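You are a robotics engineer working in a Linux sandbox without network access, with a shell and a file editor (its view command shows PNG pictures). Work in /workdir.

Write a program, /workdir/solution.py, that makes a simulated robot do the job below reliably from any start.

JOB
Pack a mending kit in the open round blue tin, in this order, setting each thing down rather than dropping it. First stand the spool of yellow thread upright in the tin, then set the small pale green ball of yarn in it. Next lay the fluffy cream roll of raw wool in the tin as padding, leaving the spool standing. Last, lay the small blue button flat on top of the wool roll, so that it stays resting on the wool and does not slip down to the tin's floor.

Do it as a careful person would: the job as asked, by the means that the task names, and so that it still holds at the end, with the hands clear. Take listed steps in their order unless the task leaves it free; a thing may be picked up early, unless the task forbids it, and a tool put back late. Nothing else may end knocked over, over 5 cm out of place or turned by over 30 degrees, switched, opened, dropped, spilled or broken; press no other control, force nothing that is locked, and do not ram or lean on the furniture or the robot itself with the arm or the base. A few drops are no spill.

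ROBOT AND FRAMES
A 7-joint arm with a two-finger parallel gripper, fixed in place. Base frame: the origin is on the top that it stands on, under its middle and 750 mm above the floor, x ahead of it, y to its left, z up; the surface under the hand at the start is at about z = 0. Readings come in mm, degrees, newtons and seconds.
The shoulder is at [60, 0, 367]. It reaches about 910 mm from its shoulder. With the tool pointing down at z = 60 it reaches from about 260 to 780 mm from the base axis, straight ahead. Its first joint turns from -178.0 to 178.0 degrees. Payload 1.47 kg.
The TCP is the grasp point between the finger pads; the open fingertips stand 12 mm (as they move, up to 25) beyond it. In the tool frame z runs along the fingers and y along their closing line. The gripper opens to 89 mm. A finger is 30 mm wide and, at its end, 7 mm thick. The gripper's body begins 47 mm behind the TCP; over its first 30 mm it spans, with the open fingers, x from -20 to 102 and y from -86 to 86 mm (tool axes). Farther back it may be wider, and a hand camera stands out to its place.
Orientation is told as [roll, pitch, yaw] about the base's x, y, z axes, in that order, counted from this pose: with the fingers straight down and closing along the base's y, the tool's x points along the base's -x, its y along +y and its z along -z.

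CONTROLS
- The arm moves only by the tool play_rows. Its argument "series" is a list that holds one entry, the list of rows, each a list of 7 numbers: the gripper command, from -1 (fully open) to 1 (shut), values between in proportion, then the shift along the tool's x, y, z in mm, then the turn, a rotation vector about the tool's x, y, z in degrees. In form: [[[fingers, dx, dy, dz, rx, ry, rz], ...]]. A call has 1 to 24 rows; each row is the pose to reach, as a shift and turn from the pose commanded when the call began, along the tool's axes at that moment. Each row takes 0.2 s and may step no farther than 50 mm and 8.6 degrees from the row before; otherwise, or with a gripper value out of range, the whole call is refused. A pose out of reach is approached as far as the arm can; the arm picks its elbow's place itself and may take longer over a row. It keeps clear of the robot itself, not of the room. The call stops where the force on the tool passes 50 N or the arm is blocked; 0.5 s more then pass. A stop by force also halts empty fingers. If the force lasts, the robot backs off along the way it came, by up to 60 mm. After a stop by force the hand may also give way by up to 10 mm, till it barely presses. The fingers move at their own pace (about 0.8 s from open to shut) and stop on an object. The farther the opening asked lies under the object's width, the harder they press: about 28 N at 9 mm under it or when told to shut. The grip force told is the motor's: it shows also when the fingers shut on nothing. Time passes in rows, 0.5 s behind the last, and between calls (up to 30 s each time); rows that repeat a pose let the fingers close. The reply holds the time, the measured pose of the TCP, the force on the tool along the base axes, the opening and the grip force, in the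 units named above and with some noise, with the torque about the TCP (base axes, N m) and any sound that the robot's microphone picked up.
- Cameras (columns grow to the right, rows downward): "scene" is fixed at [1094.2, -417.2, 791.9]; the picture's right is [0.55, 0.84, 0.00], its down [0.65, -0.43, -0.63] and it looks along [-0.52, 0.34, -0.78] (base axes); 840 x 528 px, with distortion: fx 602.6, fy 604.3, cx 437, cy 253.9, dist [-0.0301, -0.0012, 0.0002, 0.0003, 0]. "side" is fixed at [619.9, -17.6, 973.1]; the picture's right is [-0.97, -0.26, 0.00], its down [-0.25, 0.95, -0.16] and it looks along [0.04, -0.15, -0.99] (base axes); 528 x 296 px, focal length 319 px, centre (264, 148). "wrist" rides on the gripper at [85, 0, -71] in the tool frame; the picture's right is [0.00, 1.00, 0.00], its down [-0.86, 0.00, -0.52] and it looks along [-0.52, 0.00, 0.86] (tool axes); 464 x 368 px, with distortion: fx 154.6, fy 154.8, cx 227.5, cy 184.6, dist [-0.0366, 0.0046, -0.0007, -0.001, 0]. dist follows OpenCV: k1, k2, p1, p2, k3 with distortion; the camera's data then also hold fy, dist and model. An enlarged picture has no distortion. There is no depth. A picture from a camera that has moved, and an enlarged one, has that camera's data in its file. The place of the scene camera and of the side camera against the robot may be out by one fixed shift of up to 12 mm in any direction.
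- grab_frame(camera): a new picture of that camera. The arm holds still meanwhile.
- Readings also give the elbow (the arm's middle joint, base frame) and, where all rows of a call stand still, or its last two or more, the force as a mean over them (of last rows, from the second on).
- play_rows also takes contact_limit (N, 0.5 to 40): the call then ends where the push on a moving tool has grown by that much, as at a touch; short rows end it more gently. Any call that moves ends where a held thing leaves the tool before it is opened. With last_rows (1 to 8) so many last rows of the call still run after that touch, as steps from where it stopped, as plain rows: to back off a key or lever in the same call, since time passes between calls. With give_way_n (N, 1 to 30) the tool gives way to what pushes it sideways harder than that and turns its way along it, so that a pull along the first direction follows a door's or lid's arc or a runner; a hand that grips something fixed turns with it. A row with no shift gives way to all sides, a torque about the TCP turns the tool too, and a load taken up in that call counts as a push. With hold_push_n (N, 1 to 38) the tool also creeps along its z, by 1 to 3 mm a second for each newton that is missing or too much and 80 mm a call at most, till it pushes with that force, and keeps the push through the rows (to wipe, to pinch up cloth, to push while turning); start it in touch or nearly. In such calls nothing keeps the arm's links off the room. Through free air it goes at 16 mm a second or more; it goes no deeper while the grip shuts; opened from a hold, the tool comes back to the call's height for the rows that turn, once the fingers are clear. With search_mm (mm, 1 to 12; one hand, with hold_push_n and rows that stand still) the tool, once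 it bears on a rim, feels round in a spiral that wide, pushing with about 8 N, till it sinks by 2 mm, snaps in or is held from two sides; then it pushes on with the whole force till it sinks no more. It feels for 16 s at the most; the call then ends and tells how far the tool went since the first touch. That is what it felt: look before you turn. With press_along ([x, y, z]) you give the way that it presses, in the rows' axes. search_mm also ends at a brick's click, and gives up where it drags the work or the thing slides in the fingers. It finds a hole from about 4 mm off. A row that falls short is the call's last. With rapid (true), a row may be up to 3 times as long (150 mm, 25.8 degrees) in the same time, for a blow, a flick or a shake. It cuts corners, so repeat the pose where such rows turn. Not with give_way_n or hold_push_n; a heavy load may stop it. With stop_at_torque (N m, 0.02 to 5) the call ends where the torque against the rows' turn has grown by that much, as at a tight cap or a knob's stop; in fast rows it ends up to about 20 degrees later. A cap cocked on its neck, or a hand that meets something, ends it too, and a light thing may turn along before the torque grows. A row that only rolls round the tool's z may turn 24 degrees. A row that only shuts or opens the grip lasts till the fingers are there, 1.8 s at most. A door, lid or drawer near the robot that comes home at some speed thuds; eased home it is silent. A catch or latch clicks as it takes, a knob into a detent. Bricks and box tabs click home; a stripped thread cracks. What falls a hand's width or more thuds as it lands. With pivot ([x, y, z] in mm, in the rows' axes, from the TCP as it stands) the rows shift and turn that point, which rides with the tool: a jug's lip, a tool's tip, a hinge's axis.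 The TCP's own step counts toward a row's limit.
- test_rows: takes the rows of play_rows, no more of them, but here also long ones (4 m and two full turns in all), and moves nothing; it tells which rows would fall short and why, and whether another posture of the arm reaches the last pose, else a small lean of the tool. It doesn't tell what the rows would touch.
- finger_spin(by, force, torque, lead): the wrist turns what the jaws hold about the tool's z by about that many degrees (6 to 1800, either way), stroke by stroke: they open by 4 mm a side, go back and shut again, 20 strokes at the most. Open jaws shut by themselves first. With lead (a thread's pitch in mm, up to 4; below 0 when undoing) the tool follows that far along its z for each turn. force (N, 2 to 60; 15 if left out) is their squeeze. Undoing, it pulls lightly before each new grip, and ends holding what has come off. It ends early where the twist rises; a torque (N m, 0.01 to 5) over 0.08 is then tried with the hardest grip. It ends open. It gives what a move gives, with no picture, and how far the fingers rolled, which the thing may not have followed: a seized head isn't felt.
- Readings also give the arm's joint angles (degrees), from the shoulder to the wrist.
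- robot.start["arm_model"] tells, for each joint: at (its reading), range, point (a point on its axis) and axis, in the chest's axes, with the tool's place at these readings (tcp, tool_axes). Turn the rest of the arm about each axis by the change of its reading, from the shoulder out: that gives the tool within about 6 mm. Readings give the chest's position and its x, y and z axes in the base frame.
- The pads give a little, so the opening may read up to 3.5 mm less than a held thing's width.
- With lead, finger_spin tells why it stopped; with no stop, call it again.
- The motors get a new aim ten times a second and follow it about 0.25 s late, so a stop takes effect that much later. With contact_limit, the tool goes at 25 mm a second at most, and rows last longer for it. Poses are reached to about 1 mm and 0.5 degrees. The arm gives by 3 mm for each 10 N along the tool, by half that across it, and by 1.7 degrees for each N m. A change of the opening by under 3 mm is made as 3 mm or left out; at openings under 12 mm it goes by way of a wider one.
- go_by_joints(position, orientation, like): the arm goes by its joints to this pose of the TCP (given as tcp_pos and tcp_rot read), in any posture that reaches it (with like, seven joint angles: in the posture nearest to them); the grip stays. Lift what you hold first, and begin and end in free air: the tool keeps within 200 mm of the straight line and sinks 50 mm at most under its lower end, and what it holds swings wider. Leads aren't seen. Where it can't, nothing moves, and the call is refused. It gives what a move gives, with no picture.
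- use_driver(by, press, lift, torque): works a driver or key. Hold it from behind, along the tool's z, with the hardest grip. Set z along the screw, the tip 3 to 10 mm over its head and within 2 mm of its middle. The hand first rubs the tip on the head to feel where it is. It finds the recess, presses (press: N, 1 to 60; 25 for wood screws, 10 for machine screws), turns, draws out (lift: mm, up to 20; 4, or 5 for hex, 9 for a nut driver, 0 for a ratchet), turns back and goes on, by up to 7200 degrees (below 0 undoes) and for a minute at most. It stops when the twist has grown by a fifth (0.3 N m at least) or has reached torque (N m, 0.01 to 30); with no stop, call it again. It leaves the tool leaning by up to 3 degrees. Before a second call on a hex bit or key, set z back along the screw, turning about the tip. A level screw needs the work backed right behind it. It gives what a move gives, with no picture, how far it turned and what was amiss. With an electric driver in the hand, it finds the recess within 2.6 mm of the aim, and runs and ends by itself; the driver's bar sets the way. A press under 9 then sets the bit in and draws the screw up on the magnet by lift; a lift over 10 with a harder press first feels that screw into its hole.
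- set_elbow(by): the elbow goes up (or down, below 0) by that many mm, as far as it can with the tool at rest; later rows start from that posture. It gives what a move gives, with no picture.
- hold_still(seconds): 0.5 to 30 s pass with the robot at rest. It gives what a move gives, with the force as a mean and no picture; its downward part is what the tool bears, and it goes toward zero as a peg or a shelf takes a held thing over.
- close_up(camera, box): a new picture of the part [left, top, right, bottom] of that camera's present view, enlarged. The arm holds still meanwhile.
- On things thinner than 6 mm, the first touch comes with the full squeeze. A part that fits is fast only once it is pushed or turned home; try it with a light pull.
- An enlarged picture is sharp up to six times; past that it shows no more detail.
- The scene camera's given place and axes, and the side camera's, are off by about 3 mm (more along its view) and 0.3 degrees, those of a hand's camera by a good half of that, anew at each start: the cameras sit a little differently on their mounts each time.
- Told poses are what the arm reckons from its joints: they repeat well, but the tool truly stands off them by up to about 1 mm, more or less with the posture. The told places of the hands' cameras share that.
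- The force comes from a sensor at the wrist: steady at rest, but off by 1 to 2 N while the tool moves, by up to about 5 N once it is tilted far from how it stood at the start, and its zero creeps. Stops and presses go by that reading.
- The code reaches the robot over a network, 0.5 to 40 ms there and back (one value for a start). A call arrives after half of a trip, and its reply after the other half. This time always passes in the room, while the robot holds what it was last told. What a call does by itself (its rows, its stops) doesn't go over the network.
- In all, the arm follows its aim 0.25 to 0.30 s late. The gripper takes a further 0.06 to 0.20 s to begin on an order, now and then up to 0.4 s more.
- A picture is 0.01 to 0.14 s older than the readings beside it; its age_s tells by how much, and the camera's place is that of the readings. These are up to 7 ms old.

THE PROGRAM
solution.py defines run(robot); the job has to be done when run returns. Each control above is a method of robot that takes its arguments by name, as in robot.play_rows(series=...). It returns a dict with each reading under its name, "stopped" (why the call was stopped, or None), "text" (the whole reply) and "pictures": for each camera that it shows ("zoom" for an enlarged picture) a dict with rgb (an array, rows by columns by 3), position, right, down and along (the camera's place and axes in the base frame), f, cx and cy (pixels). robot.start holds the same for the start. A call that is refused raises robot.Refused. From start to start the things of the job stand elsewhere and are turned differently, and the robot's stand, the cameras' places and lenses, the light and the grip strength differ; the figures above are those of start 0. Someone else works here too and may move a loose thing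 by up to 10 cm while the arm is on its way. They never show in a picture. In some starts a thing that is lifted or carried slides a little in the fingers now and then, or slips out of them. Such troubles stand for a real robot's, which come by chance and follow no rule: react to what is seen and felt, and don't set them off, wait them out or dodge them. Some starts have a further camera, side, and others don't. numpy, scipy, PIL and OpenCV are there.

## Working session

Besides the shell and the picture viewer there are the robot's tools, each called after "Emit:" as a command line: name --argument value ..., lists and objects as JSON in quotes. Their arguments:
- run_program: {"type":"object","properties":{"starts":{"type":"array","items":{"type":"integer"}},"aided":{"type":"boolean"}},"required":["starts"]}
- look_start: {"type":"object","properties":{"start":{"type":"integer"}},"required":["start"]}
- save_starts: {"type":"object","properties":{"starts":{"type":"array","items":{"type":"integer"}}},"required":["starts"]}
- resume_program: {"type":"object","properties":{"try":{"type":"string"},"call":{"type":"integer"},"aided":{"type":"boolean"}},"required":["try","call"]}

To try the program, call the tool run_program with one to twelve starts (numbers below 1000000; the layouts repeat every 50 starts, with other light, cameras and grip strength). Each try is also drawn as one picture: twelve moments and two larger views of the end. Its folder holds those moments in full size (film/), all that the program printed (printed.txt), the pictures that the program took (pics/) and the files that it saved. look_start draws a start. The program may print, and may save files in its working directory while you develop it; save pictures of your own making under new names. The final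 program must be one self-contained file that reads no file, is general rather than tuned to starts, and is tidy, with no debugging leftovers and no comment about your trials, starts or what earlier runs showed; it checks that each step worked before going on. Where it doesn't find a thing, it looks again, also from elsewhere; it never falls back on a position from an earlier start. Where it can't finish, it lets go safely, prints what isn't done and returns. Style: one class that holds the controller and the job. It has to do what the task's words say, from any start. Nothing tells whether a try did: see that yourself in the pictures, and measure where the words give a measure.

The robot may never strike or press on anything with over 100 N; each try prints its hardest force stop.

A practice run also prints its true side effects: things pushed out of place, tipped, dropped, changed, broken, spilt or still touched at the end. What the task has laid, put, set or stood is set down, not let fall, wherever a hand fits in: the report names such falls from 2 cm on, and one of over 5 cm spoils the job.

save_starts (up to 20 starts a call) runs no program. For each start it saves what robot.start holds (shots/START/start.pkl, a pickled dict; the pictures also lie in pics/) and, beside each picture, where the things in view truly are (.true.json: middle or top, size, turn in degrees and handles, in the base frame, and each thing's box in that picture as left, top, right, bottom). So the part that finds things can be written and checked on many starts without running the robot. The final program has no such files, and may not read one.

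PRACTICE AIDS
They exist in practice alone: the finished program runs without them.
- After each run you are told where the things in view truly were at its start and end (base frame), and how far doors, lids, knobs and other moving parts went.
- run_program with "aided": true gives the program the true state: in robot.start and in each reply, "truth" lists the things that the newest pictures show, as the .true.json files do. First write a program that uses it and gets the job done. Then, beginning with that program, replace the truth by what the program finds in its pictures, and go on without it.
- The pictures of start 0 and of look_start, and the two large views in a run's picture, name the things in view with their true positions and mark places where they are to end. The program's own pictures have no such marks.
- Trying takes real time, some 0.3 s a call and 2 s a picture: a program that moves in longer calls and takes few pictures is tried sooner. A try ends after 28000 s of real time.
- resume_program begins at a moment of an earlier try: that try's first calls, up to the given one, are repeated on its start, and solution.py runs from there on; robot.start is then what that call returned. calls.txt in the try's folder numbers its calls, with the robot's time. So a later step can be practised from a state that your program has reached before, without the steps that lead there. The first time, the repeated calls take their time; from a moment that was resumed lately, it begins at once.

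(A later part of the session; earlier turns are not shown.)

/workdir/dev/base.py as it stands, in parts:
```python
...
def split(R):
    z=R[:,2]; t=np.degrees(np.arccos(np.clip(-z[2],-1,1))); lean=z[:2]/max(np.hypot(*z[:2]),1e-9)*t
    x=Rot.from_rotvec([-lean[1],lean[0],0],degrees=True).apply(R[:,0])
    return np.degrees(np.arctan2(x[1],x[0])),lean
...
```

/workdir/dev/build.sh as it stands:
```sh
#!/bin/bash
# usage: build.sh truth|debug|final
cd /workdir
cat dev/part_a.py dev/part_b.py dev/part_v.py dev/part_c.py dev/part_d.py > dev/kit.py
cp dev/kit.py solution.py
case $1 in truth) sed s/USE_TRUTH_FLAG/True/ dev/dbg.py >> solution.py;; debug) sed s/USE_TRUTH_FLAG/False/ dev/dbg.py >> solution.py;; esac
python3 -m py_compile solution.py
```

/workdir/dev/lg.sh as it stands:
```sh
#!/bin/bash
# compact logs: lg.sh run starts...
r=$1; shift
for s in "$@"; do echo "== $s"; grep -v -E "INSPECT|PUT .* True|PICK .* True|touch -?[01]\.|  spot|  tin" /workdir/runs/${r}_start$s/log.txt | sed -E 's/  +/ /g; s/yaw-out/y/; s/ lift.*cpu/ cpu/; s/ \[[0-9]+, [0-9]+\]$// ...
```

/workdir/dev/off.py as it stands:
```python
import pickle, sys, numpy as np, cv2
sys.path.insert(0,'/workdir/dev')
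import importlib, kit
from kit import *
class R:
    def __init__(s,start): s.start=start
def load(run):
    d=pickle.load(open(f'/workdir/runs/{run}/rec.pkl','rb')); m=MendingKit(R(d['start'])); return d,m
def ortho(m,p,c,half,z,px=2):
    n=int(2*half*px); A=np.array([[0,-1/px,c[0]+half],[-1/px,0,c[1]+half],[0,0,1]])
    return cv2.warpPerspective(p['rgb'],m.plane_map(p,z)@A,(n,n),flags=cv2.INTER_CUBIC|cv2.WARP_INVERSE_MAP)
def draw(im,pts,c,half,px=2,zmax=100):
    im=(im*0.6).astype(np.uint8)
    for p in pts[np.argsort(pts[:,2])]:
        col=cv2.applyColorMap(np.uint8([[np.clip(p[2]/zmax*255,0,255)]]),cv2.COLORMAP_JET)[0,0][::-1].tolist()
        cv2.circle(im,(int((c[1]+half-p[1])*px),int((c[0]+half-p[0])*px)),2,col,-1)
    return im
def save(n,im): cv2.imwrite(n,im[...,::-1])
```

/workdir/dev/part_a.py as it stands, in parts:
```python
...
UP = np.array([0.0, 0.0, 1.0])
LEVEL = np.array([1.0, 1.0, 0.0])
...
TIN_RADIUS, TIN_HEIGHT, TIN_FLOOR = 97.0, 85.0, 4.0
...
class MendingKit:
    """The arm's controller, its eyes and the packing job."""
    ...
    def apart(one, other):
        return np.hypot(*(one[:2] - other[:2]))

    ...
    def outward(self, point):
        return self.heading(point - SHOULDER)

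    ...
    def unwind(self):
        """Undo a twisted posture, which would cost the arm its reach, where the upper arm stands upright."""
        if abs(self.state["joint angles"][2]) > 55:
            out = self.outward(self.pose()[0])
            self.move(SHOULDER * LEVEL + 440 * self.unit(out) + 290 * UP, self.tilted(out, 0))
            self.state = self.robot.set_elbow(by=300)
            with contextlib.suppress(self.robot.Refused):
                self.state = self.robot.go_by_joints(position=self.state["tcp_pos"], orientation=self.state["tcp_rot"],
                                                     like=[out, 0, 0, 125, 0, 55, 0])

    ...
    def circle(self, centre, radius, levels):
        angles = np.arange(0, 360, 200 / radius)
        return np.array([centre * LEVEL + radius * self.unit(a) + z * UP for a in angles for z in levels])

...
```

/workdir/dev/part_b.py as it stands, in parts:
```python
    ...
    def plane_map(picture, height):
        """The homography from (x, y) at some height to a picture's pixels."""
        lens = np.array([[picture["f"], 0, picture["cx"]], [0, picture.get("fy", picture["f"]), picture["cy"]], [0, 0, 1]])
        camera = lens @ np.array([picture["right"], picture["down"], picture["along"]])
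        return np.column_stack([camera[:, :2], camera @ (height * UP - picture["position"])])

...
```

Emit:
run_program --starts '[0,14,39,36,23,31,37,10]' --aided true

```text
start 0: the program ran to its end; ended at 244 s after 144 calls; force stops 0; side effects: none; picture: runs/015_start0/film.png
truly, at the start (base frame, mm): thread spool middle [876.0, -224.0, 22.0], turned -80.0 degrees; bobbin tin middle [672.0, -63.0, 43.0], turned -45.0 degrees; small green yarn ball middle [722.0, 196.0, 14.0]; roll of raw wool middle [741.0, -359.0, 11.0], turned -116.0 degrees; button middle [825.0, -149.0, 2.0], turned -158.0 degrees; sanding block middle [502.0, -92.0, 15.0], turned -41.0 degrees; warp thread middle [426.0, 175.0, 23.0]; warp thread middle [424.0, 179.0, 23.0]; warp thread middle [421.0, 184.0, 23.0]; warp thread middle [418.0, 189.0, 23.0]; warp thread middle [415.0, 194.0, 23.0]; warp thread middle [413.0, 198.0, 23.0]; warp thread middle [410.0, 203.0, 23.0]; warp thread middle [407.0, 207.0, 23.0]; warp thread middle [404.0, 212.0, 23.0]; warp thread middle [401.0, 216.0, 23.0]
truly, at the end (base frame, mm): thread spool middle [684.0, -1.0, 26.0], turned 40.0 degrees; bobbin tin middle [672.0, -63.0, 43.0], turned -45.0 degrees; small green yarn ball middle [667.0, -118.0, 18.0]; roll of raw wool middle [697.0, -69.0, 15.0], turned -18.0 degrees; button middle [697.0, -67.0, 27.0], turned 168.0 degrees; sanding block middle [502.0, -92.0, 15.0], turned -41.0 degrees; wide shed stick middle [481.0, -205.0, 4.0], turned -45.0 degrees; waxing sponge middle [608.0, -197.0, 14.0]; warp thread middle [426.0, 175.0, 23.0]; warp thread middle [424.0, 179.0, 23.0]; warp thread middle [421.0, 184.0, 23.0]; warp thread middle [418.0,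 189.0, 23.0]; warp thread middle [415.0, 194.0, 23.0]; warp thread middle [413.0, 198.0, 23.0]; warp thread middle [410.0, 203.0, 23.0]; warp thread middle [407.0, 207.0, 23.0]
truly, parts that move: drum carder crank turns from 0 (shut) to 360 (open) degrees: 0 at the start, 0 to 0 on the way, 0 at the end; licker-in roller turns from 0 (shut) to 360 (open) degrees: 0 at the start, 0 to 0 on the way, 0 at the end

start 14: the program ran to its end; ended at 245 s after 159 calls; force stops 0; side effects: none; picture: runs/015_start14/film.png
truly, at the start (base frame, mm): thread spool middle [632.0, 484.0, 22.0], turned 68.0 degrees; bobbin tin middle [420.0, 430.0, 43.0], turned 0.0 degrees; small green yarn ball middle [272.0, 649.0, 14.0]; roll of raw wool middle [643.0, 355.0, 11.0], turned -106.0 degrees; button middle [659.0, 274.0, 2.0], turned 90.0 degrees; wide shed stick middle [385.0, 195.0, 4.0], turned 0.0 degrees; waxing sponge middle [470.0, 290.0, 14.0]
truly, at the end (base frame, mm): thread spool middle [374.0, 474.0, 26.0], turned -159.0 degrees; bobbin tin middle [420.0, 430.0, 43.0], turned 0.0 degrees; small green yarn ball middle [450.0, 393.0, 18.0]; roll of raw wool middle [435.0, 449.0, 15.0], turned 50.0 degrees; button middle [440.0, 454.0, 27.0], turned 124.0 degrees; sanding block middle [320.0, 290.0, 15.0], turned 4.0 degrees; wide shed stick middle [385.0, 195.0, 4.0], turned 0.0 degrees; waxing sponge middle [470.0, 290.0, 14.0]; warp thread middle [78.0, 425.0, 23.0]; warp thread middle [73.0, 426.0, 23.0]; warp thread middle [67.0, 428.0, 23.0]; warp thread middle [63.0, 429.0, 23.0]; white skein middle [318.0, 597.0, 19.0]; warp thread middle [57.0, 430.0, 23.0]; warp thread middle [52.0, 432.0, 23.0]; thread spool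 middle [590.0, 435.0, 22.0], turned 0.0 degrees
truly, parts that move: drum carder crank turns from 0 (shut) to 360 (open) degrees: 0 at the start, 0 to 0 on the way, 0 at the end; licker-in roller turns from 0 (shut) to 360 (open) degrees: 0 at the start, 0 to 0 on the way, 0 at the end

start 39: the program ran to its end; ended at 225 s after 141 calls; force stops 0; side effects: none; picture: runs/015_start39/film.png
truly, at the start (base frame, mm): thread spool middle [757.0, 483.0, 22.0], turned -151.0 degrees; bobbin tin middle [520.0, 430.0, 43.0], turned 0.0 degrees; small green yarn ball middle [372.0, 649.0, 14.0]; roll of raw wool middle [702.0, 336.0, 11.0], turned -86.0 degrees; button middle [663.0, 243.0, 2.0], turned -157.0 degrees; wide shed stick middle [485.0, 195.0, 4.0], turned 0.0 degrees; sanding block middle [420.0, 290.0, 15.0], turned 4.0 degrees; waxing sponge middle [570.0, 290.0, 14.0]
truly, at the end (base frame, mm): thread spool middle [480.0, 480.0, 26.0], turned -67.0 degrees; bobbin tin middle [520.0, 430.0, 43.0], turned 0.0 degrees; small green yarn ball middle [558.0, 391.0, 18.0]; roll of raw wool middle [536.0, 447.0, 15.0], turned -122.0 degrees; button middle [537.0, 447.0, 27.0], turned -121.0 degrees; sanding block middle [420.0, 290.0, 15.0], turned 4.0 degrees; wide shed stick middle [485.0, 195.0, 4.0], turned 0.0 degrees; waxing sponge middle [570.0, 290.0, 14.0]; warp thread middle [178.0, 425.0, 23.0]; warp thread middle [173.0, 426.0, 23.0]; warp thread middle [167.0, 428.0, 23.0]; warp thread middle [163.0, 429.0, 23.0]; warp thread middle [157.0, 430.0, 23.0]; warp thread middle [152.0, 432.0, 23.0]; warp thread middle [146.0, 433.0, 23.0]; warp thread middle [142.0, 434.0, 23.0]
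truly, parts that move: drum carder crank turns from 0 (shut) to 360 (open) degrees: 0 at the start, 0 to 0 on the way, 0 at the end; licker-in roller turns from 0 (shut) to 360 (open) degrees: 0 at the start, 0 to 0 on the way, 0 at the end

start 36: the program ran to its end; ended at 246 s after 141 calls; force stops 0; side effects: none; picture: runs/015_start36/film.png
truly, at the start (base frame, mm): thread spool middle [678.0, 460.0, 22.0], turned 7.0 degrees; bobbin tin middle [420.0, 430.0, 43.0], turned 0.0 degrees; small green yarn ball middle [272.0, 649.0, 14.0]; roll of raw wool middle [678.0, 393.0, 11.0], turned 30.0 degrees; button middle [413.0, 288.0, 2.0], turned -167.0 degrees; waxing sponge middle [470.0, 290.0, 14.0]; wide shed stick middle [385.0, 195.0, 4.0], turned 0.0 degrees; sanding block middle [320.0, 290.0, 15.0], turned 4.0 degrees; thread spool middle [590.0, 435.0, 22.0], turned 0.0 degrees; thread spool middle [590.0, 535.0, 22.0], turned 80.0 degrees; licker-in roller middle [828.0, 336.0, 79.0], turned to 0.0 degrees (shut 0.0, open 360.0); drum carder crank middle [833.0, 440.0, 106.0], turned to 0.0 degrees (shut 0.0, open 360.0); white skein middle [318.0, 597.0, 19.0]; thick straw skein middle [444.0, 633.0, 27.0]
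truly, at the end (base frame, mm): thread spool middle [374.0, 475.0, 26.0], turned 162.0 degrees; bobbin tin middle [420.0, 431.0, 43.0], turned 0.0 degrees; small green yarn ball middle [450.0, 393.0, 18.0]; roll of raw wool middle [459.0, 461.0, 15.0], turned 57.0 degrees; button middle [459.0, 461.0, 27.0], turned 116.0 degrees; sanding block middle [320.0, 290.0, 15.0], turned 4.0 degrees; wide shed stick middle [385.0, 195.0, 4.0], turned 0.0 degrees; waxing sponge middle [470.0, 290.0, 14.0]; warp thread middle [78.0, 425.0, 23.0]; warp thread middle [73.0, 426.0, 23.0]; warp thread middle [67.0, 428.0, 23.0]; warp thread middle [63.0, 429.0, 23.0]; white skein middle [318.0, 597.0, 19.0]; warp thread middle [57.0, 430.0, 23.0]; warp thread middle [52.0, 432.0, 23.0]; thread spool middle [590.0, 435.0, 22.0], turned 0.0 degrees
truly, parts that move: licker-in roller turns from 0 (shut) to 360 (open) degrees: 0 at the start, 0 to 0 on the way, 0 at the end; drum carder crank turns from 0 (shut) to 360 (open) degrees: 0 at the start, 0 to 0 on the way, 0 at the end

start 23: the program ran to its end; ended at 212 s after 140 calls; force stops 0; side effects: none; picture: runs/015_start23/film.png
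truly, at the start (base frame, mm): thread spool middle [668.0, 485.0, 22.0], turned 40.0 degrees; bobbin tin middle [470.0, 430.0, 43.0], turned 0.0 degrees; small green yarn ball middle [322.0, 649.0, 14.0]; roll of raw wool middle [719.0, 376.0, 11.0], turned 69.0 degrees; button middle [715.0, 477.0, 2.0], turned -1.0 degrees; wide shed stick middle [435.0, 195.0, 4.0], turned 0.0 degrees; waxing sponge middle [520.0, 290.0, 14.0]; sanding block middle [370.0, 290.0, 15.0], turned 4.0 degrees
truly, at the end (base frame, mm): thread spool middle [427.0, 478.0, 26.0], turned 146.0 degrees; bobbin tin middle [470.0, 430.0, 43.0], turned 0.0 degrees; small green yarn ball middle [510.0, 392.0, 18.0]; roll of raw wool middle [500.0, 460.0, 15.0], turned 45.0 degrees; button middle [500.0, 459.0, 27.0], turned 34.0 degrees; sanding block middle [370.0, 290.0, 15.0], turned 4.0 degrees; wide shed stick middle [435.0, 195.0, 4.0], turned 0.0 degrees; waxing sponge middle [520.0, 290.0, 14.0]; warp thread middle [128.0, 425.0, 23.0]; warp thread middle [123.0, 426.0, 23.0]; warp thread middle [117.0, 428.0, 23.0]; warp thread middle [113.0, 429.0, 23.0]; warp thread middle [107.0, 430.0, 23.0]; warp thread middle [102.0, 432.0, 23.0]; warp thread middle [96.0, 433.0, 23.0]; white skein middle [368.0, 596.0, 19.0]
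truly, parts that move: drum carder crank turns from 0 (shut) to 360 (open) degrees: 0 at the start, 0 to 0 on the way, 0 at the end; licker-in roller turns from 0 (shut) to 360 (open) degrees: 0 at the start, 0 to 0 on the way, 0 at the end

start 31: the program ran to its end; ended at 220 s after 137 calls; force stops 0; side effects: none; picture: runs/015_start31/film.png
truly, at the start (base frame, mm): thread spool middle [762.0, 463.0, 22.0], turned 35.0 degrees; bobbin tin middle [520.0, 430.0, 43.0], turned 0.0 degrees; small green yarn ball middle [372.0, 649.0, 14.0]; roll of raw wool middle [764.0, 178.0, 11.0], turned -179.0 degrees; button middle [694.0, 396.0, 2.0], turned 3.0 degrees; sanding block middle [420.0, 290.0, 15.0], turned 4.0 degrees; wide shed stick middle [485.0, 195.0, 4.0], turned 0.0 degrees; warp thread middle [178.0, 425.0, 23.0]; warp thread middle [173.0, 426.0, 23.0]; warp thread middle [167.0, 428.0, 23.0]; warp thread middle [163.0, 429.0, 23.0]; warp thread middle [157.0, 430.0, 23.0]; warp thread middle [152.0, 432.0, 23.0]; warp thread middle [146.0, 433.0, 23.0]; warp thread middle [142.0, 434.0, 23.0]; warp thread middle [136.0, 436.0, 23.0]
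truly, at the end (base frame, mm): thread spool middle [479.0, 480.0, 26.0], turned 115.0 degrees; bobbin tin middle [520.0, 430.0, 43.0], turned 0.0 degrees; small green yarn ball middle [557.0, 392.0, 18.0]; roll of raw wool middle [537.0, 448.0, 15.0], turned -137.0 degrees; button middle [537.0, 447.0, 27.0], turned -42.0 degrees; sanding block middle [420.0, 290.0, 15.0], turned 4.0 degrees; wide shed stick middle [485.0, 195.0, 4.0], turned 0.0 degrees; waxing sponge middle [570.0, 290.0, 14.0]; warp thread middle [178.0, 425.0, 23.0]; warp thread middle [173.0, 426.0, 23.0]; warp thread middle [167.0, 428.0, 23.0]; warp thread middle [163.0, 429.0, 23.0]; warp thread middle [157.0, 430.0, 23.0]; warp thread middle [152.0, 432.0, 23.0]; warp thread middle [146.0, 433.0, 23.0]; white skein middle [418.0, 596.0, 19.0]
truly, parts that move: drum carder crank turns from 0 (shut) to 360 (open) degrees: 0 at the start, 0 to 0 on the way, 0 at the end; licker-in roller turns from 0 (shut) to 360 (open) degrees: 0 at the start, 0 to 0 on the way, 0 at the end

start 37: the program ran to its end; ended at 237 s after 154 calls; force stops 0; side effects: none; picture: runs/015_start37/film.png
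truly, at the start (base frame, mm): thread spool middle [713.0, 474.0, 22.0], turned 12.0 degrees; bobbin tin middle [470.0, 430.0, 43.0], turned 0.0 degrees; small green yarn ball middle [322.0, 649.0, 14.0]; roll of raw wool middle [694.0, 168.0, 11.0], turned 62.0 degrees; button middle [597.0, 458.0, 2.0], turned -16.0 degrees; sanding block middle [370.0, 290.0, 15.0], turned 4.0 degrees; wide shed stick middle [435.0, 195.0, 4.0], turned 0.0 degrees; waxing sponge middle [520.0, 290.0, 14.0]; warp thread middle [128.0, 425.0, 23.0]; warp thread middle [123.0, 426.0, 23.0]; warp thread middle [117.0, 428.0, 23.0]; warp thread middle [113.0, 429.0, 23.0]; warp thread middle [107.0, 430.0, 23.0]; warp thread middle [102.0, 432.0, 23.0]; warp thread middle [96.0, 433.0, 23.0]; warp thread middle [92.0, 434.0, 23.0]
truly, at the end (base frame, mm): thread spool middle [439.0, 478.0, 26.0], turned 90.0 degrees; bobbin tin middle [470.0, 430.0, 43.0], turned 0.0 degrees; small green yarn ball middle [512.0, 391.0, 18.0]; roll of raw wool middle [501.0, 448.0, 15.0], turned 46.0 degrees; button middle [500.0, 447.0, 27.0], turned 21.0 degrees; sanding block middle [370.0, 290.0, 15.0], turned 4.0 degrees; wide shed stick middle [435.0, 195.0, 4.0], turned 0.0 degrees; waxing sponge middle [520.0, 290.0, 14.0]; warp thread middle [128.0, 425.0, 23.0]; warp thread middle [123.0, 426.0, 23.0]; warp thread middle [117.0, 428.0, 23.0]; warp thread middle [113.0, 429.0, 23.0]; warp thread middle [107.0, 430.0, 23.0]; warp thread middle [102.0, 432.0, 23.0]; warp thread middle [96.0, 433.0, 23.0]; white skein middle [368.0, 597.0, 19.0]
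truly, parts that move: drum carder crank turns from 0 (shut) to 360 (open) degrees: 0 at the start, 0 to 0 on the way, 0 at the end; licker-in roller turns from 0 (shut) to 360 (open) degrees: 0 at the start, 0 to 0 on the way, 0 at the end

start 10: the program ran to its end; ended at 236 s after 142 calls; force stops 0; side effects: none; picture: runs/015_start10/film.png
truly, at the start (base frame, mm): thread spool middle [722.0, 472.0, 22.0], turned 63.0 degrees; bobbin tin middle [470.0, 430.0, 43.0], turned 0.0 degrees; small green yarn ball middle [322.0, 649.0, 14.0]; roll of raw wool middle [657.0, 319.0, 11.0], turned 20.0 degrees; button middle [457.0, 298.0, 2.0], turned 140.0 degrees; wide shed stick middle [435.0, 195.0, 4.0], turned 0.0 degrees; waxing sponge middle [520.0, 290.0, 14.0]; sanding block middle [370.0, 290.0, 15.0], turned 4.0 degrees
truly, at the end (base frame, mm): thread spool middle [428.0, 478.0, 26.0], turned -171.0 degrees; bobbin tin middle [470.0, 430.0, 43.0], turned 0.0 degrees; small green yarn ball middle [498.0, 390.0, 18.0]; roll of raw wool middle [487.0, 449.0, 15.0], turned 46.0 degrees; button middle [488.0, 449.0, 27.0], turned 86.0 degrees; sanding block middle [370.0, 290.0, 15.0], turned 4.0 degrees; wide shed stick middle [435.0, 195.0, 4.0], turned 0.0 degrees; waxing sponge middle [520.0, 290.0, 14.0]; warp thread middle [128.0, 425.0, 23.0]; warp thread middle [123.0, 426.0, 23.0]; warp thread middle [117.0, 428.0, 23.0]; warp thread middle [113.0, 429.0, 23.0]; warp thread middle [107.0, 430.0, 23.0]; warp thread middle [102.0, 432.0, 23.0]; warp thread middle [96.0, 433.0, 23.0]; white skein middle [368.0, 597.0, 19.0]
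truly, parts that move: drum carder crank turns from 0 (shut) to 360 (open) degrees: 0 at the start, 0 to 0 on the way, 0 at the end; licker-in roller turns from 0 (shut) to 360 (open) degrees: 0 at the start, 0 to 0 on the way, 0 at the end
```

```bash
cd /workdir && N=12 dev/lg.sh 015 0 14 39 36 23 31 37 10 | grep -v " way "; grep -A1 unwind runs/015_start{0,14,39,36,23}/joints.txt | cut -d/ -f2,3,4,5 | cut -c5-100 | head -20
```

```text
== 0
179.7 SLIDE wool [-5. 0.6 24.3] -> [-4.8 1.2 24.8] tilt 0 7 gap 40.3 tcp [693.4 -65.2 77.6]
187.4 touch 2.5
== 14
189.4 MOVED button [659, 274, 2] [722, 307, 2] 0 tcp [659.8, 272.4, 64.2]
189.4 PICK button False gap 33.9 ([722, 307, 2], 74, 0)
== 39
== 36
172.0 SLIDE wool [-7.9 -0.3 17.9] -> [-7.8 -0.5 18. ] tilt 0 9 gap 41.5 tcp [456.4 456.9 73.6]
179.3 touch 3.6
180.9 MOVED wool [459, 461, 19] [459, 461, 15] 0 tcp [456, 456.4, 37.3]
== 23
== 31
== 37
180.3 SHORT far as the arm can: row 8 (row 8: joint 1 at its end (1 is at the shoulder); short by 11.0 mm and 3.0 degrees)
181.0 SHORT far as the arm can: row 1 (row 1: joint 1 at its end (1 is at the shoulder); short by 13.0 mm and 1.0 degrees)
181.0 PICK button False gap 34.1 ([597, 458, 2], -16, 0)
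181.8 SHORT far as the arm can: row 1 (row 1: joint 1 at its end (1 is at the shoulder); short by 14.0 mm and 4.0 degrees)
== 10
start0/joints.txt:5.4 [-107, 9, 113, 127, -10, 57, -6] [496, 33, 287] move/unwind/look_down
start0/joints.txt:6.3 [-108, 8, 114, 127, -9, 57, 8] [499, 33, 291] move/unwind/look_down
start0/joints.txt-12.6 [-7, -24, 1, 156, 1, 17, 0] [487, -43, 315] move/look_down/find_tin

start14/joints.txt:5.4 [97, 21, -103, 126, 23, 61, -5] [498, -6, 293] move/unwind/look_down
start14/joints.txt:6.4 [97, 17, -102, 126, 20, 59, -15] [500, -6, 290] move/unwind/look_down
start14/joints.txt-13.7 [35, -39, 19, 164, 26, 24, -18] [300, 287, 314] move/look_down/find_tin

start14/joints.txt:119.2 [-61, 11, 109, 127, -12, 57, 10] [370, 313, 290] move/unwind/look_down
start14/joints.txt-125.3 [47, -18, 4, 165, 6, 2, -4] [320, 310, 245] move/look_down/inspect

start39/joints.txt:5.4 [-117, 8, 112, 128, -9, 56, -13] [495, -57, 284] move/unwind/look_down
start39/joints.txt:6.6 [-119, 8, 113, 127, -9, 57, 7] [497, -57, 290] move/unwind/look_down
start39/joints.txt-14.0 [24, -22, 22, 152, 21, 18, -15] [383, 304, 315] move/look_down/find_tin

start39/joints.txt:66.5 [-58, 11, 108, 127, -12, 57, 10] [356, 326, 289] move/unwind/look_down
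start39/joints.txt-72.6 [45, -6, -2, 154, -1, 1, 1] [398, 316, 245] move/look_down/inspect

start36/joints.txt:79.2 [-84, 5, 135, 127, -4, 56, 3] [340, 338, 290] move/unwind/look_down
start36/joints.txt-86.2 [59, 6, 12, 139, -8, 4, 7] [226, 510, 245] move/look_down/study
```

```bash
cd /workdir/dev && cat > ds.py <<'EOF'
from off import *
import glob,os
def runs(lo=13,hi=999): return sorted(os.path.basename(os.path.dirname(f)) for f in glob.glob('/workdir/runs/*/rec.pkl') if lo<=int(os.path.basename(os.path.dirname(f))[:3])<=hi)
def kind(p):
    s=p['stage']; return ('W' if s[0]=='wide_photo' else 'C' if s[0]=='photo_of' else 'F')+':'+s[1]
EOF
cat > v1.py <<'EOF'
from ds import *
seen=set(); cols=[]
for r in runs():
    st=r.split('start')[1]
    if st in seen: continue
    seen.add(st); d,m=load(r); P=d['pics']; col=[]
    def crop(name,k,item,half,z,first=True):
        c=[p for p in P if kind(p)==k and (item is None or p['item']==item)]
        if not c: return np.zeros((88,88,3),np.uint8)
        p=c[0 if first else -1]; t=np.array(p['truth'][name]['centre'],float)
        return cv2.resize(ortho(m,p,t,half,t[2]+z,44/half),(88,88))
    for name,half,z in (('spool',33,21.5),('ball',30,0),('button',22,2),('wool',58,5)):
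        col+= [crop(name,'W:find_tin',None,half,z),crop(name,'C:study',name,half,z),crop(name,'C:pick',name,half,z)]
    cols.append(np.vstack(col))
save('m1.png',np.hstack(cols)); print(len(cols),seen)
EOF
python3 v1.py
```

```text
17 {'31', '20', '10', '25', '4', '6', '8', '39', '0', '33', '13', '36', '23', '27', '37', '15', '14'}
```

View /workdir/dev/m1.png

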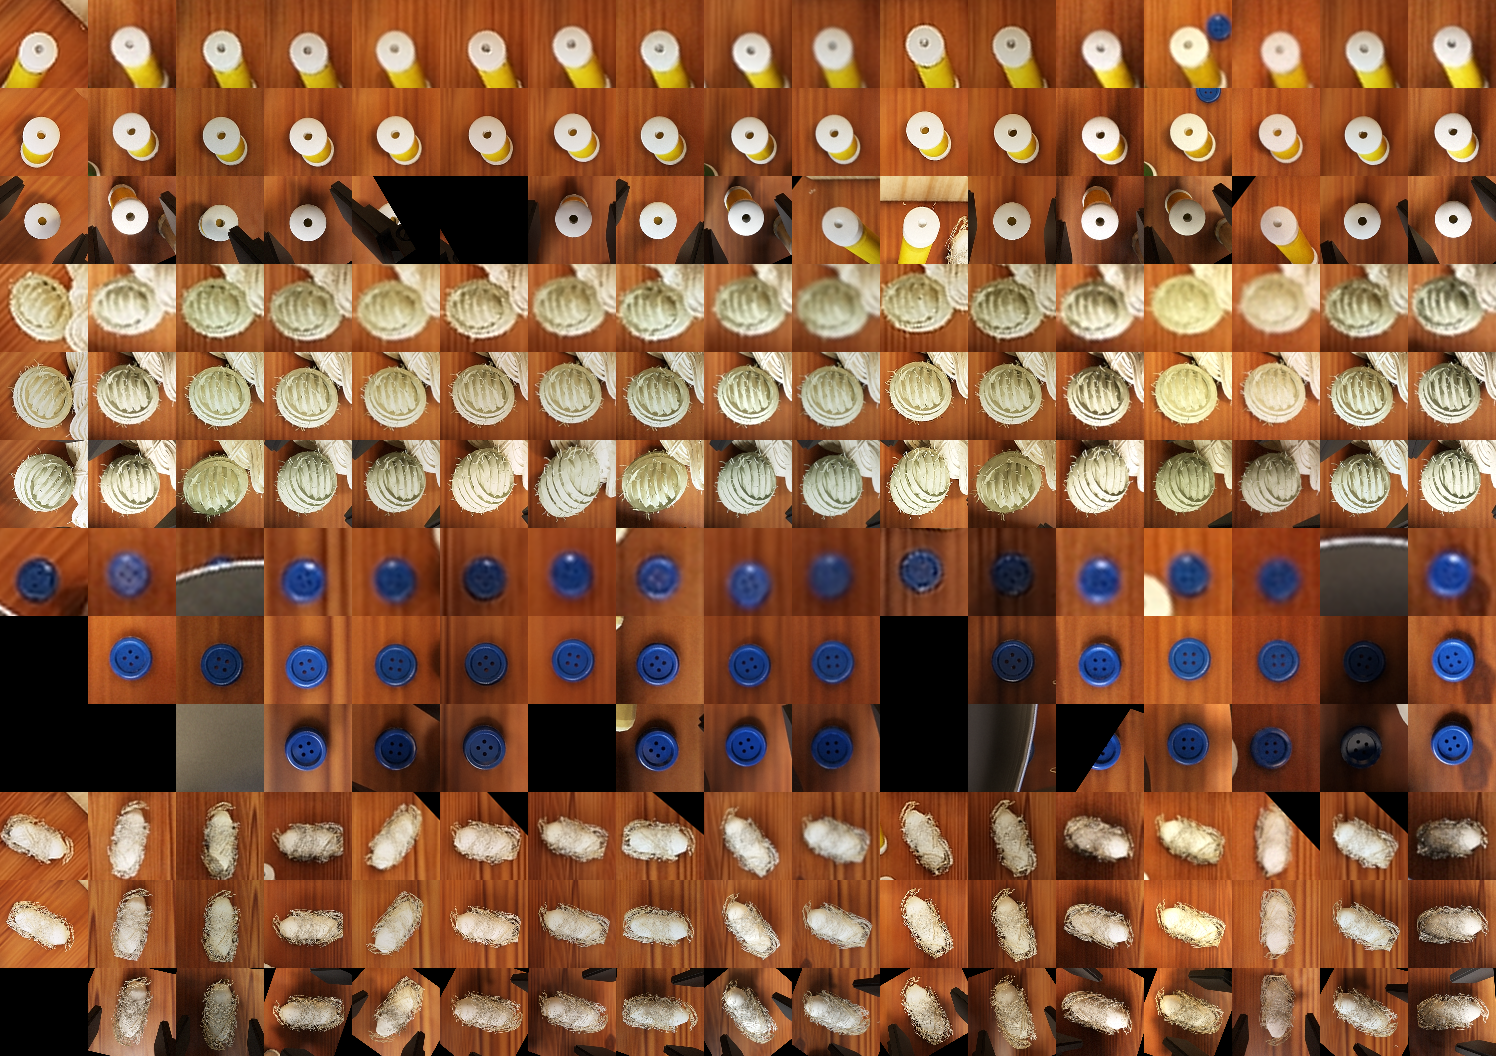

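```bash
cd /workdir/dev && cat > v2.py <<'EOF'
from ds import *
ims=[]; seen=set()
for r in runs()[::-1]:
    st=r.split('start')[1]
    if st in seen: continue
    seen.add(st); d,m=load(r); P=d['pics']
    c=[p for p in P if kind(p)=='C:inspect']
    p=c[-1]; t=np.array(p['truth']['tin']['centre'],float)
    ims.append(ortho(m,p,t,100,25,1.25))
p=[p for p in P if kind(p)=='F:put'][-1]; ims.append(cv2.resize(p['rgb'],(250,250)))
save('m1.png',np.vstack([np.hstack(ims[i:i+6]) for i in range(0,18,6)]))
EOF
python3 v2.py
```

```text
(no output)
```

View /workdir/dev/m1.png

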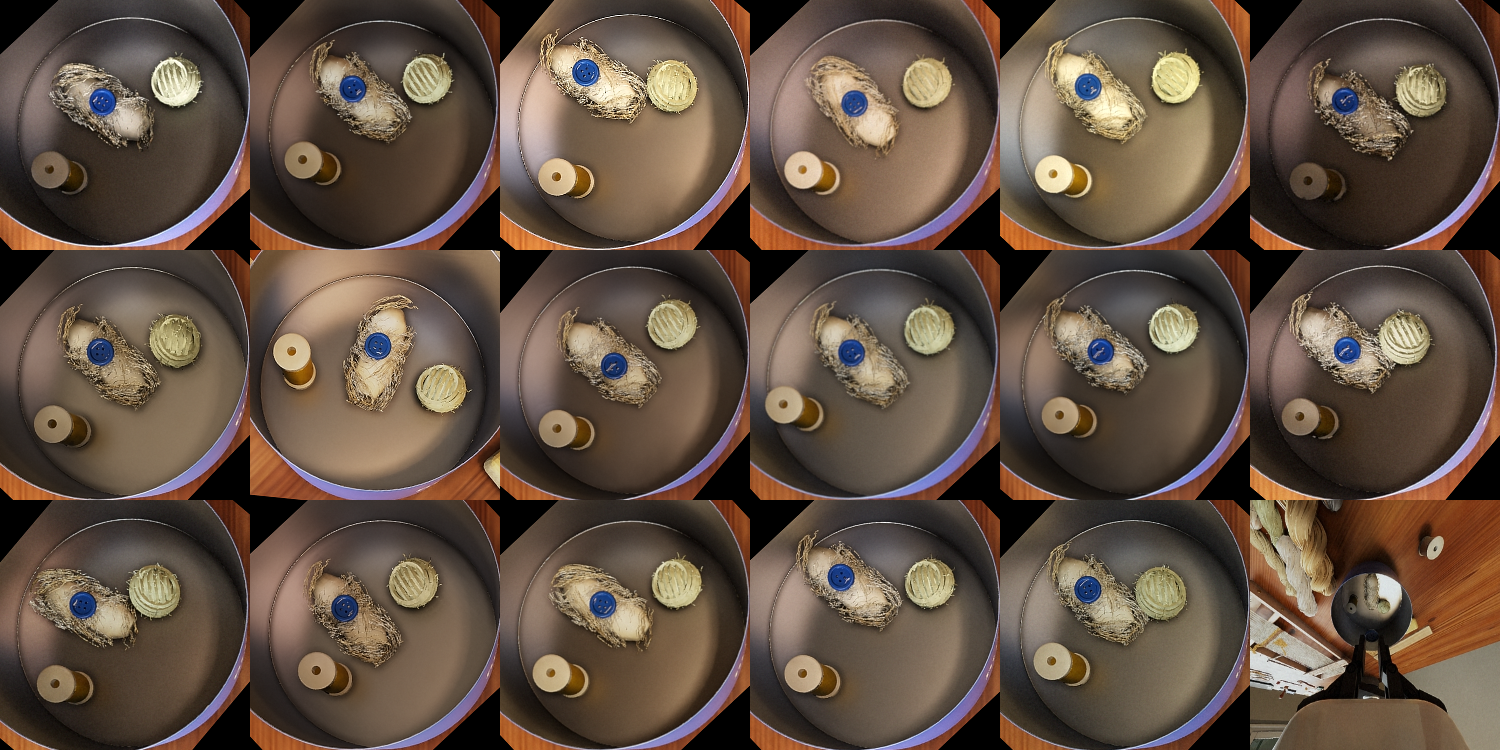

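```bash
cd /workdir/dev && cat > part_v.py <<'EOF'

    # ------------------------------------------------------------------ finding things in a picture

    def from_above(self, picture, layers, middle, half, step=1.0):
        """A picture's layers on a level grid around a point (x to the right, y down), and what of it is in view."""
        grid = np.array([[step, 0, middle[0] - half], [0, step, middle[1] - half], [0, 0, 1]])
        warp, size = self.plane_map(picture, middle[2]) @ grid, (2 * round(half / step) + 1,) * 2
        fineness = step * picture["f"] / np.linalg.norm(middle - picture["position"])
        flags = cv2.INTER_LINEAR | cv2.WARP_INVERSE_MAP
        smooth = cv2.GaussianBlur(layers, (0, 0), max(0.4 * fineness, 0.3))
        in_view = cv2.warpPerspective(np.ones(layers.shape[:2], np.float32), warp, size, flags=flags) > 0.99
        rows, columns = np.ogrid[:size[0], :size[1]]
        in_view &= warp[2, 0] * columns + warp[2, 1] * rows + warp[2, 2] > 0
        return cv2.warpPerspective(smooth, warp, size, flags=flags, borderMode=cv2.BORDER_REPLICATE), in_view

    @staticmethod
    def offsets(length, width, yaw, margin):
        """For the pixels round a bar with round ends, the step from its middle line, as complex numbers."""
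        span = np.arange(-int(length / 2 + margin), int(length / 2 + margin) + 1)
        pixels, along = span + 1j * span[:, None], np.exp(1j * np.radians(yaw))
        return pixels - along * np.clip((pixels / along).real, (width - length) / 2, (length - width) / 2)

    def mean_in(self, layer, length, width, yaw=0.0):
        """The mean of a layer in a disc or a bar about each pixel."""
        inside = np.abs(self.offsets(length, width, yaw, 0)) <= width / 2
        return cv2.filter2D(layer, -1, inside / inside.sum())

    @staticmethod
    def slopes(layer, blur):
        layer = cv2.GaussianBlur(layer, (0, 0), blur)
        return (cv2.Sobel(layer, -1, 1, 0) + 1j * cv2.Sobel(layer, -1, 0, 1)) / 8

    def outline_fit(self, slopes, faint, length, width, yaw=0.0, give=1.0, power=1):
        """The share of an outline about each pixel along which a layer falls off outward.

        With power 2 the slopes are squared ones, and an edge counts whichever way it falls.
        """
        offsets = self.offsets(length, width, yaw, 3 * give)
        weights = np.exp(-((np.abs(offsets) - width / 2) / give) ** 2 / 2)
        kernel = weights / weights.sum() * np.exp(1j * power * np.angle(-offsets))
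        field = slopes / (np.abs(slopes) + faint ** power)
        return sum(cv2.filter2D(np.float32(part(field)), -1, part(kernel), borderType=cv2.BORDER_CONSTANT)
                   for part in (np.real, np.imag))

    @staticmethod
    def peaks(scores, count, spacing):
        """The best few peaks of a map, as their pixel and their place (x, y) from its middle."""
        scores = scores.copy()
        for _ in range(count):
            row, column = np.add(np.unravel_index(scores[1:-1, 1:-1].argmax(), np.subtract(scores.shape, 2)), 1)
            around = scores[row - 1:row + 2, column - 1:column + 2]
            fine = [np.clip((c - a) / (2 * (2 * b - a - c) + 1e-9), -0.5, 0.5) for a, b, c in (around[1], around[:, 1])]
            yield (row, column), np.array([column + fine[0], row + fine[1], 0]) - len(scores) // 2 * LEVEL
            cv2.circle(scores, (int(column), int(row)), spacing, -1, -1)

    def tins(self, picture, near, reach, count=1):
        """Places at which a picture shows a rim of the tin's size, with the share of it that is seen."""
        step = 2.0 if reach > 200 else 1.0
        logs, in_view = self.from_above(picture, np.log(np.float32(picture["rgb"]) + 10), near * LEVEL + TIN_HEIGHT * UP,
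                                        reach + 110, step)
        slopes = (self.slopes(logs, 0.8) ** 2).sum(axis=2) * in_view
        fit = self.outline_fit(slopes, 0.05, 2 * TIN_RADIUS / step, 2 * TIN_RADIUS / step, give=0.8, power=2)
        return [(near * LEVEL + step * place, fit[pixel]) for pixel, place in self.peaks(fit, count, 30)]
EOF
./build.sh truth; cat > e1.py <<'EOF'
from ds import *
import time
for k in range(0,40):
    st=pickle.load(open(f'/workdir/shots/{k}/start.pkl','rb')); m=MendingKit(R(st))
    import json
    T=json.load(open(f'/workdir/shots/{k}/pics/000_scene.true.json')); T=T if isinstance(T,list) else T['things']
    t=np.array([x for x in T if x['name']=='bobbin tin'][0]['centre'])
    o=[]
    for cam in ('scene','side'):
        t0=time.time(); r=m.tins(st['pictures'][cam],np.zeros(3),850,2); o.append('%s e%.0f %.2f | %.2f'%(cam[:2],m.apart(r[0][0],t),r[0][1],r[1][1]))
    print(k,*o,end='   ' if k%3<2 else '\n')
print(time.time()-t0)
EOF
python3 e1.py
```

```text
0 sc e6 0.90 | 0.49 si e9 0.85 | 0.34   1 sc e5 0.90 | 0.42 si e10 0.85 | 0.50   2 sc e10 0.95 | 0.37 si e7 0.84 | 0.31
3 sc e2 0.91 | 0.41 si e3 0.86 | 0.27   4 sc e3 0.90 | 0.44 si e5 0.74 | 0.43   5 sc e10 0.91 | 0.60 si e4 0.73 | 0.48
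6 sc e5 0.89 | 0.55 si e6 0.81 | 0.53   7 sc e4 0.88 | 0.66 si e6 0.68 | 0.46   8 sc e1 0.89 | 0.54 si e8 0.76 | 0.57
9 sc e3 0.90 | 0.55 si e6 0.74 | 0.53   10 sc e4 0.89 | 0.46 si e7 0.81 | 0.36   11 sc e4 0.84 | 0.51 si e4 0.84 | 0.31
12 sc e12 0.90 | 0.52 si e7 0.83 | 0.30   13 sc e9 0.92 | 0.39 si e9 0.76 | 0.55   14 sc e8 0.91 | 0.43 si e8 0.85 | 0.31
15 sc e5 0.92 | 0.47 si e4 0.81 | 0.50   16 sc e11 0.92 | 0.51 si e8 0.69 | 0.33   17 sc e11 0.91 | 0.52 si e6 0.86 | 0.48
18 sc e6 0.93 | 0.46 si e6 0.77 | 0.31   19 sc e5 0.90 | 0.46 si e8 0.78 | 0.45   20 sc e5 0.94 | 0.50 si e1 0.78 | 0.46
21 sc e5 0.88 | 0.43 si e5 0.78 | 0.46   22 sc e5 0.89 | 0.46 si e5 0.80 | 0.39   23 sc e5 0.89 | 0.55 si e10 0.89 | 0.36
24 sc e3 0.87 | 0.55 si e5 0.71 | 0.45   25 sc e3 0.91 | 0.59 si e9 0.76 | 0.31   26 sc e3 0.90 | 0.57 si e5 0.82 | 0.46
27 sc e23 0.94 | 0.51 si e4 0.81 | 0.32   28 sc e5 0.87 | 0.47 si e2 0.85 | 0.43   29 sc e11 0.88 | 0.51 si e5 0.74 | 0.45
30 sc e13 0.90 | 0.49 si e2 0.79 | 0.46   31 sc e7 0.89 | 0.63 si e4 0.82 | 0.30   32 sc e4 0.91 | 0.46 si e4 0.83 | 0.48
33 sc e8 0.93 | 0.42 si e1 0.81 | 0.30   34 sc e3 0.92 | 0.53 si e7 0.85 | 0.38   35 sc e11 0.88 | 0.49 si e6 0.80 | 0.47
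36 sc e4 0.88 | 0.47 si e3 0.82 | 0.42   37 sc e4 0.92 | 0.60 si e0 0.79 | 0.48   38 sc e8 0.93 | 0.43 si e6 0.84 | 0.36
39 sc e8 0.91 | 0.45 si e8 0.81 | 0.46   0.4066457748413086
```

```bash
cd /workdir/dev && cat > e2.py <<'EOF'
from ds import *
import collections
S=collections.defaultdict(list)
for r in runs():
    d,m=load(r)
    for p in d['pics']:
        k=kind(p)
        if k in('W:find_tin','W:study','W:inspect','F:put','C:inspect'):
            t=np.array(p['truth']['tin']['centre'])*LEVEL
            c=m.tins(p,t,110,2); e=c[0][0]-t
            S[k+(':'+p['item'] if k in('W:study',) else '')].append((np.hypot(*e[:2]),c[0][1],c[1][1],e@p['right'],e@p['down']))
for k,v in S.items():
    v=np.array(v); ok=v[:,0]<12
    print(k,len(v),'ok',ok.sum(),'score',np.percentile(v[ok,1],[0,10,50]).round(2) if ok.any() else '','false',max(v[:,2].max(),v[~ok,1].max(initial=0)).round(2),'err',np.percentile(v[ok,0],[50,90,100]).round(1) if ok.any() else '','mean',v[ok,3:].mean(0).round(1),'sd',v[ok,3:].std(0).round(1))
EOF
python3 e2.py
```

```text
W:find_tin 22 ok 22 score [0.89 0.91 0.92] false 0.28 err [2.  2.8 2.9] mean [ 0.  -0.7] sd [1.1 1.5]
W:study:spool 44 ok 26 score [0.21 0.25 0.28] false 0.21 err [2.3 3.8 4.4] mean [ 0.5 -1.9] sd [1.  1.4]
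F:put 79 ok 79 score [0.35 0.41 0.59] false 0.32 err [2.1 4.  6.5] mean [-0.3 -1.5] sd [1.2 1.4]
W:inspect 78 ok 78 score [0.86 0.9  0.93] false 0.29 err [1.7 2.5 3.5] mean [ 0.1 -0.4] sd [1.  1.4]
C:inspect 78 ok 78 score [0.62 0.67 0.7 ] false 0.25 err [1.4 2.2 3.2] mean [0.4 0.1] sd [1.  1.2]
W:study:ball 21 ok 21 score [0.3  0.3  0.31] false 0.31 err [2.8 4.3 4.5] mean [-1.6 -1.4] sd [1.5 1.3]
W:study:wool 28 ok 20 score [0.19 0.21 0.32] false 0.3 err [1.5 4.1 4.3] mean [ 1.3 -1. ] sd [1.  1.6]
W:study:button 36 ok 34 score [0.24 0.27 0.29] false 0.28 err [3.1 4.6 4.8] mean [ 1.8 -2. ] sd [1.3 1.3]
```

```bash
cd /workdir/dev && cat >> part_v.py <<'EOF'

    def layers(self, picture, middle, half):
        """The logarithms of red, green and blue, and the roughness, on a level grid of a millimetre."""
        logs = np.log(np.float32(picture["rgb"]) + 10)
        green = cv2.GaussianBlur(logs[..., 1], (0, 0), 0.7)
        rough = np.abs(green - cv2.GaussianBlur(green, (0, 0), 2))
        layers, in_view = self.from_above(picture, np.dstack([logs, rough]), middle, half)
        return (*np.moveaxis(layers, 2, 0).copy(), in_view)
EOF
./build.sh truth; cat > v3.py <<'EOF'
from ds import *
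rows=[]
def nm(x,lo,hi): return np.uint8(np.clip((x-lo)/(hi-lo),0,1)*255)
for r,k,item,name in (('015_start39','C:inspect','button','tin'),('015_start23','C:inspect','button','tin'),('015_start36','C:inspect','button','tin'),('013_start25','C:study','ball','ball'),('015_start36','C:study','wool','wool')):
    d,m=load(r); p=[p for p in d['pics'] if kind(p)==k and p['item']==item][-1]
    t=np.array(p['truth'][name]['centre'])*LEVEL+14*UP
    Rr,Gg,Bb,T,v=m.layers(p,t,100)
    Tb=cv2.GaussianBlur(T,(0,0),1.5)
    rows.append(np.hstack([nm(Bb,3,5.6),nm(Rr-Gg,-.3,.9),nm(2*Gg-Rr-Bb,-.3,.6),nm(Tb,0,.15),nm(Bb-(Rr-Gg)+8*np.minimum(Tb,.08),2.5,6.5)]))
cv2.imwrite('m1.png',np.vstack(rows))
EOF
python3 v3.py
```

```text
(no output)
```

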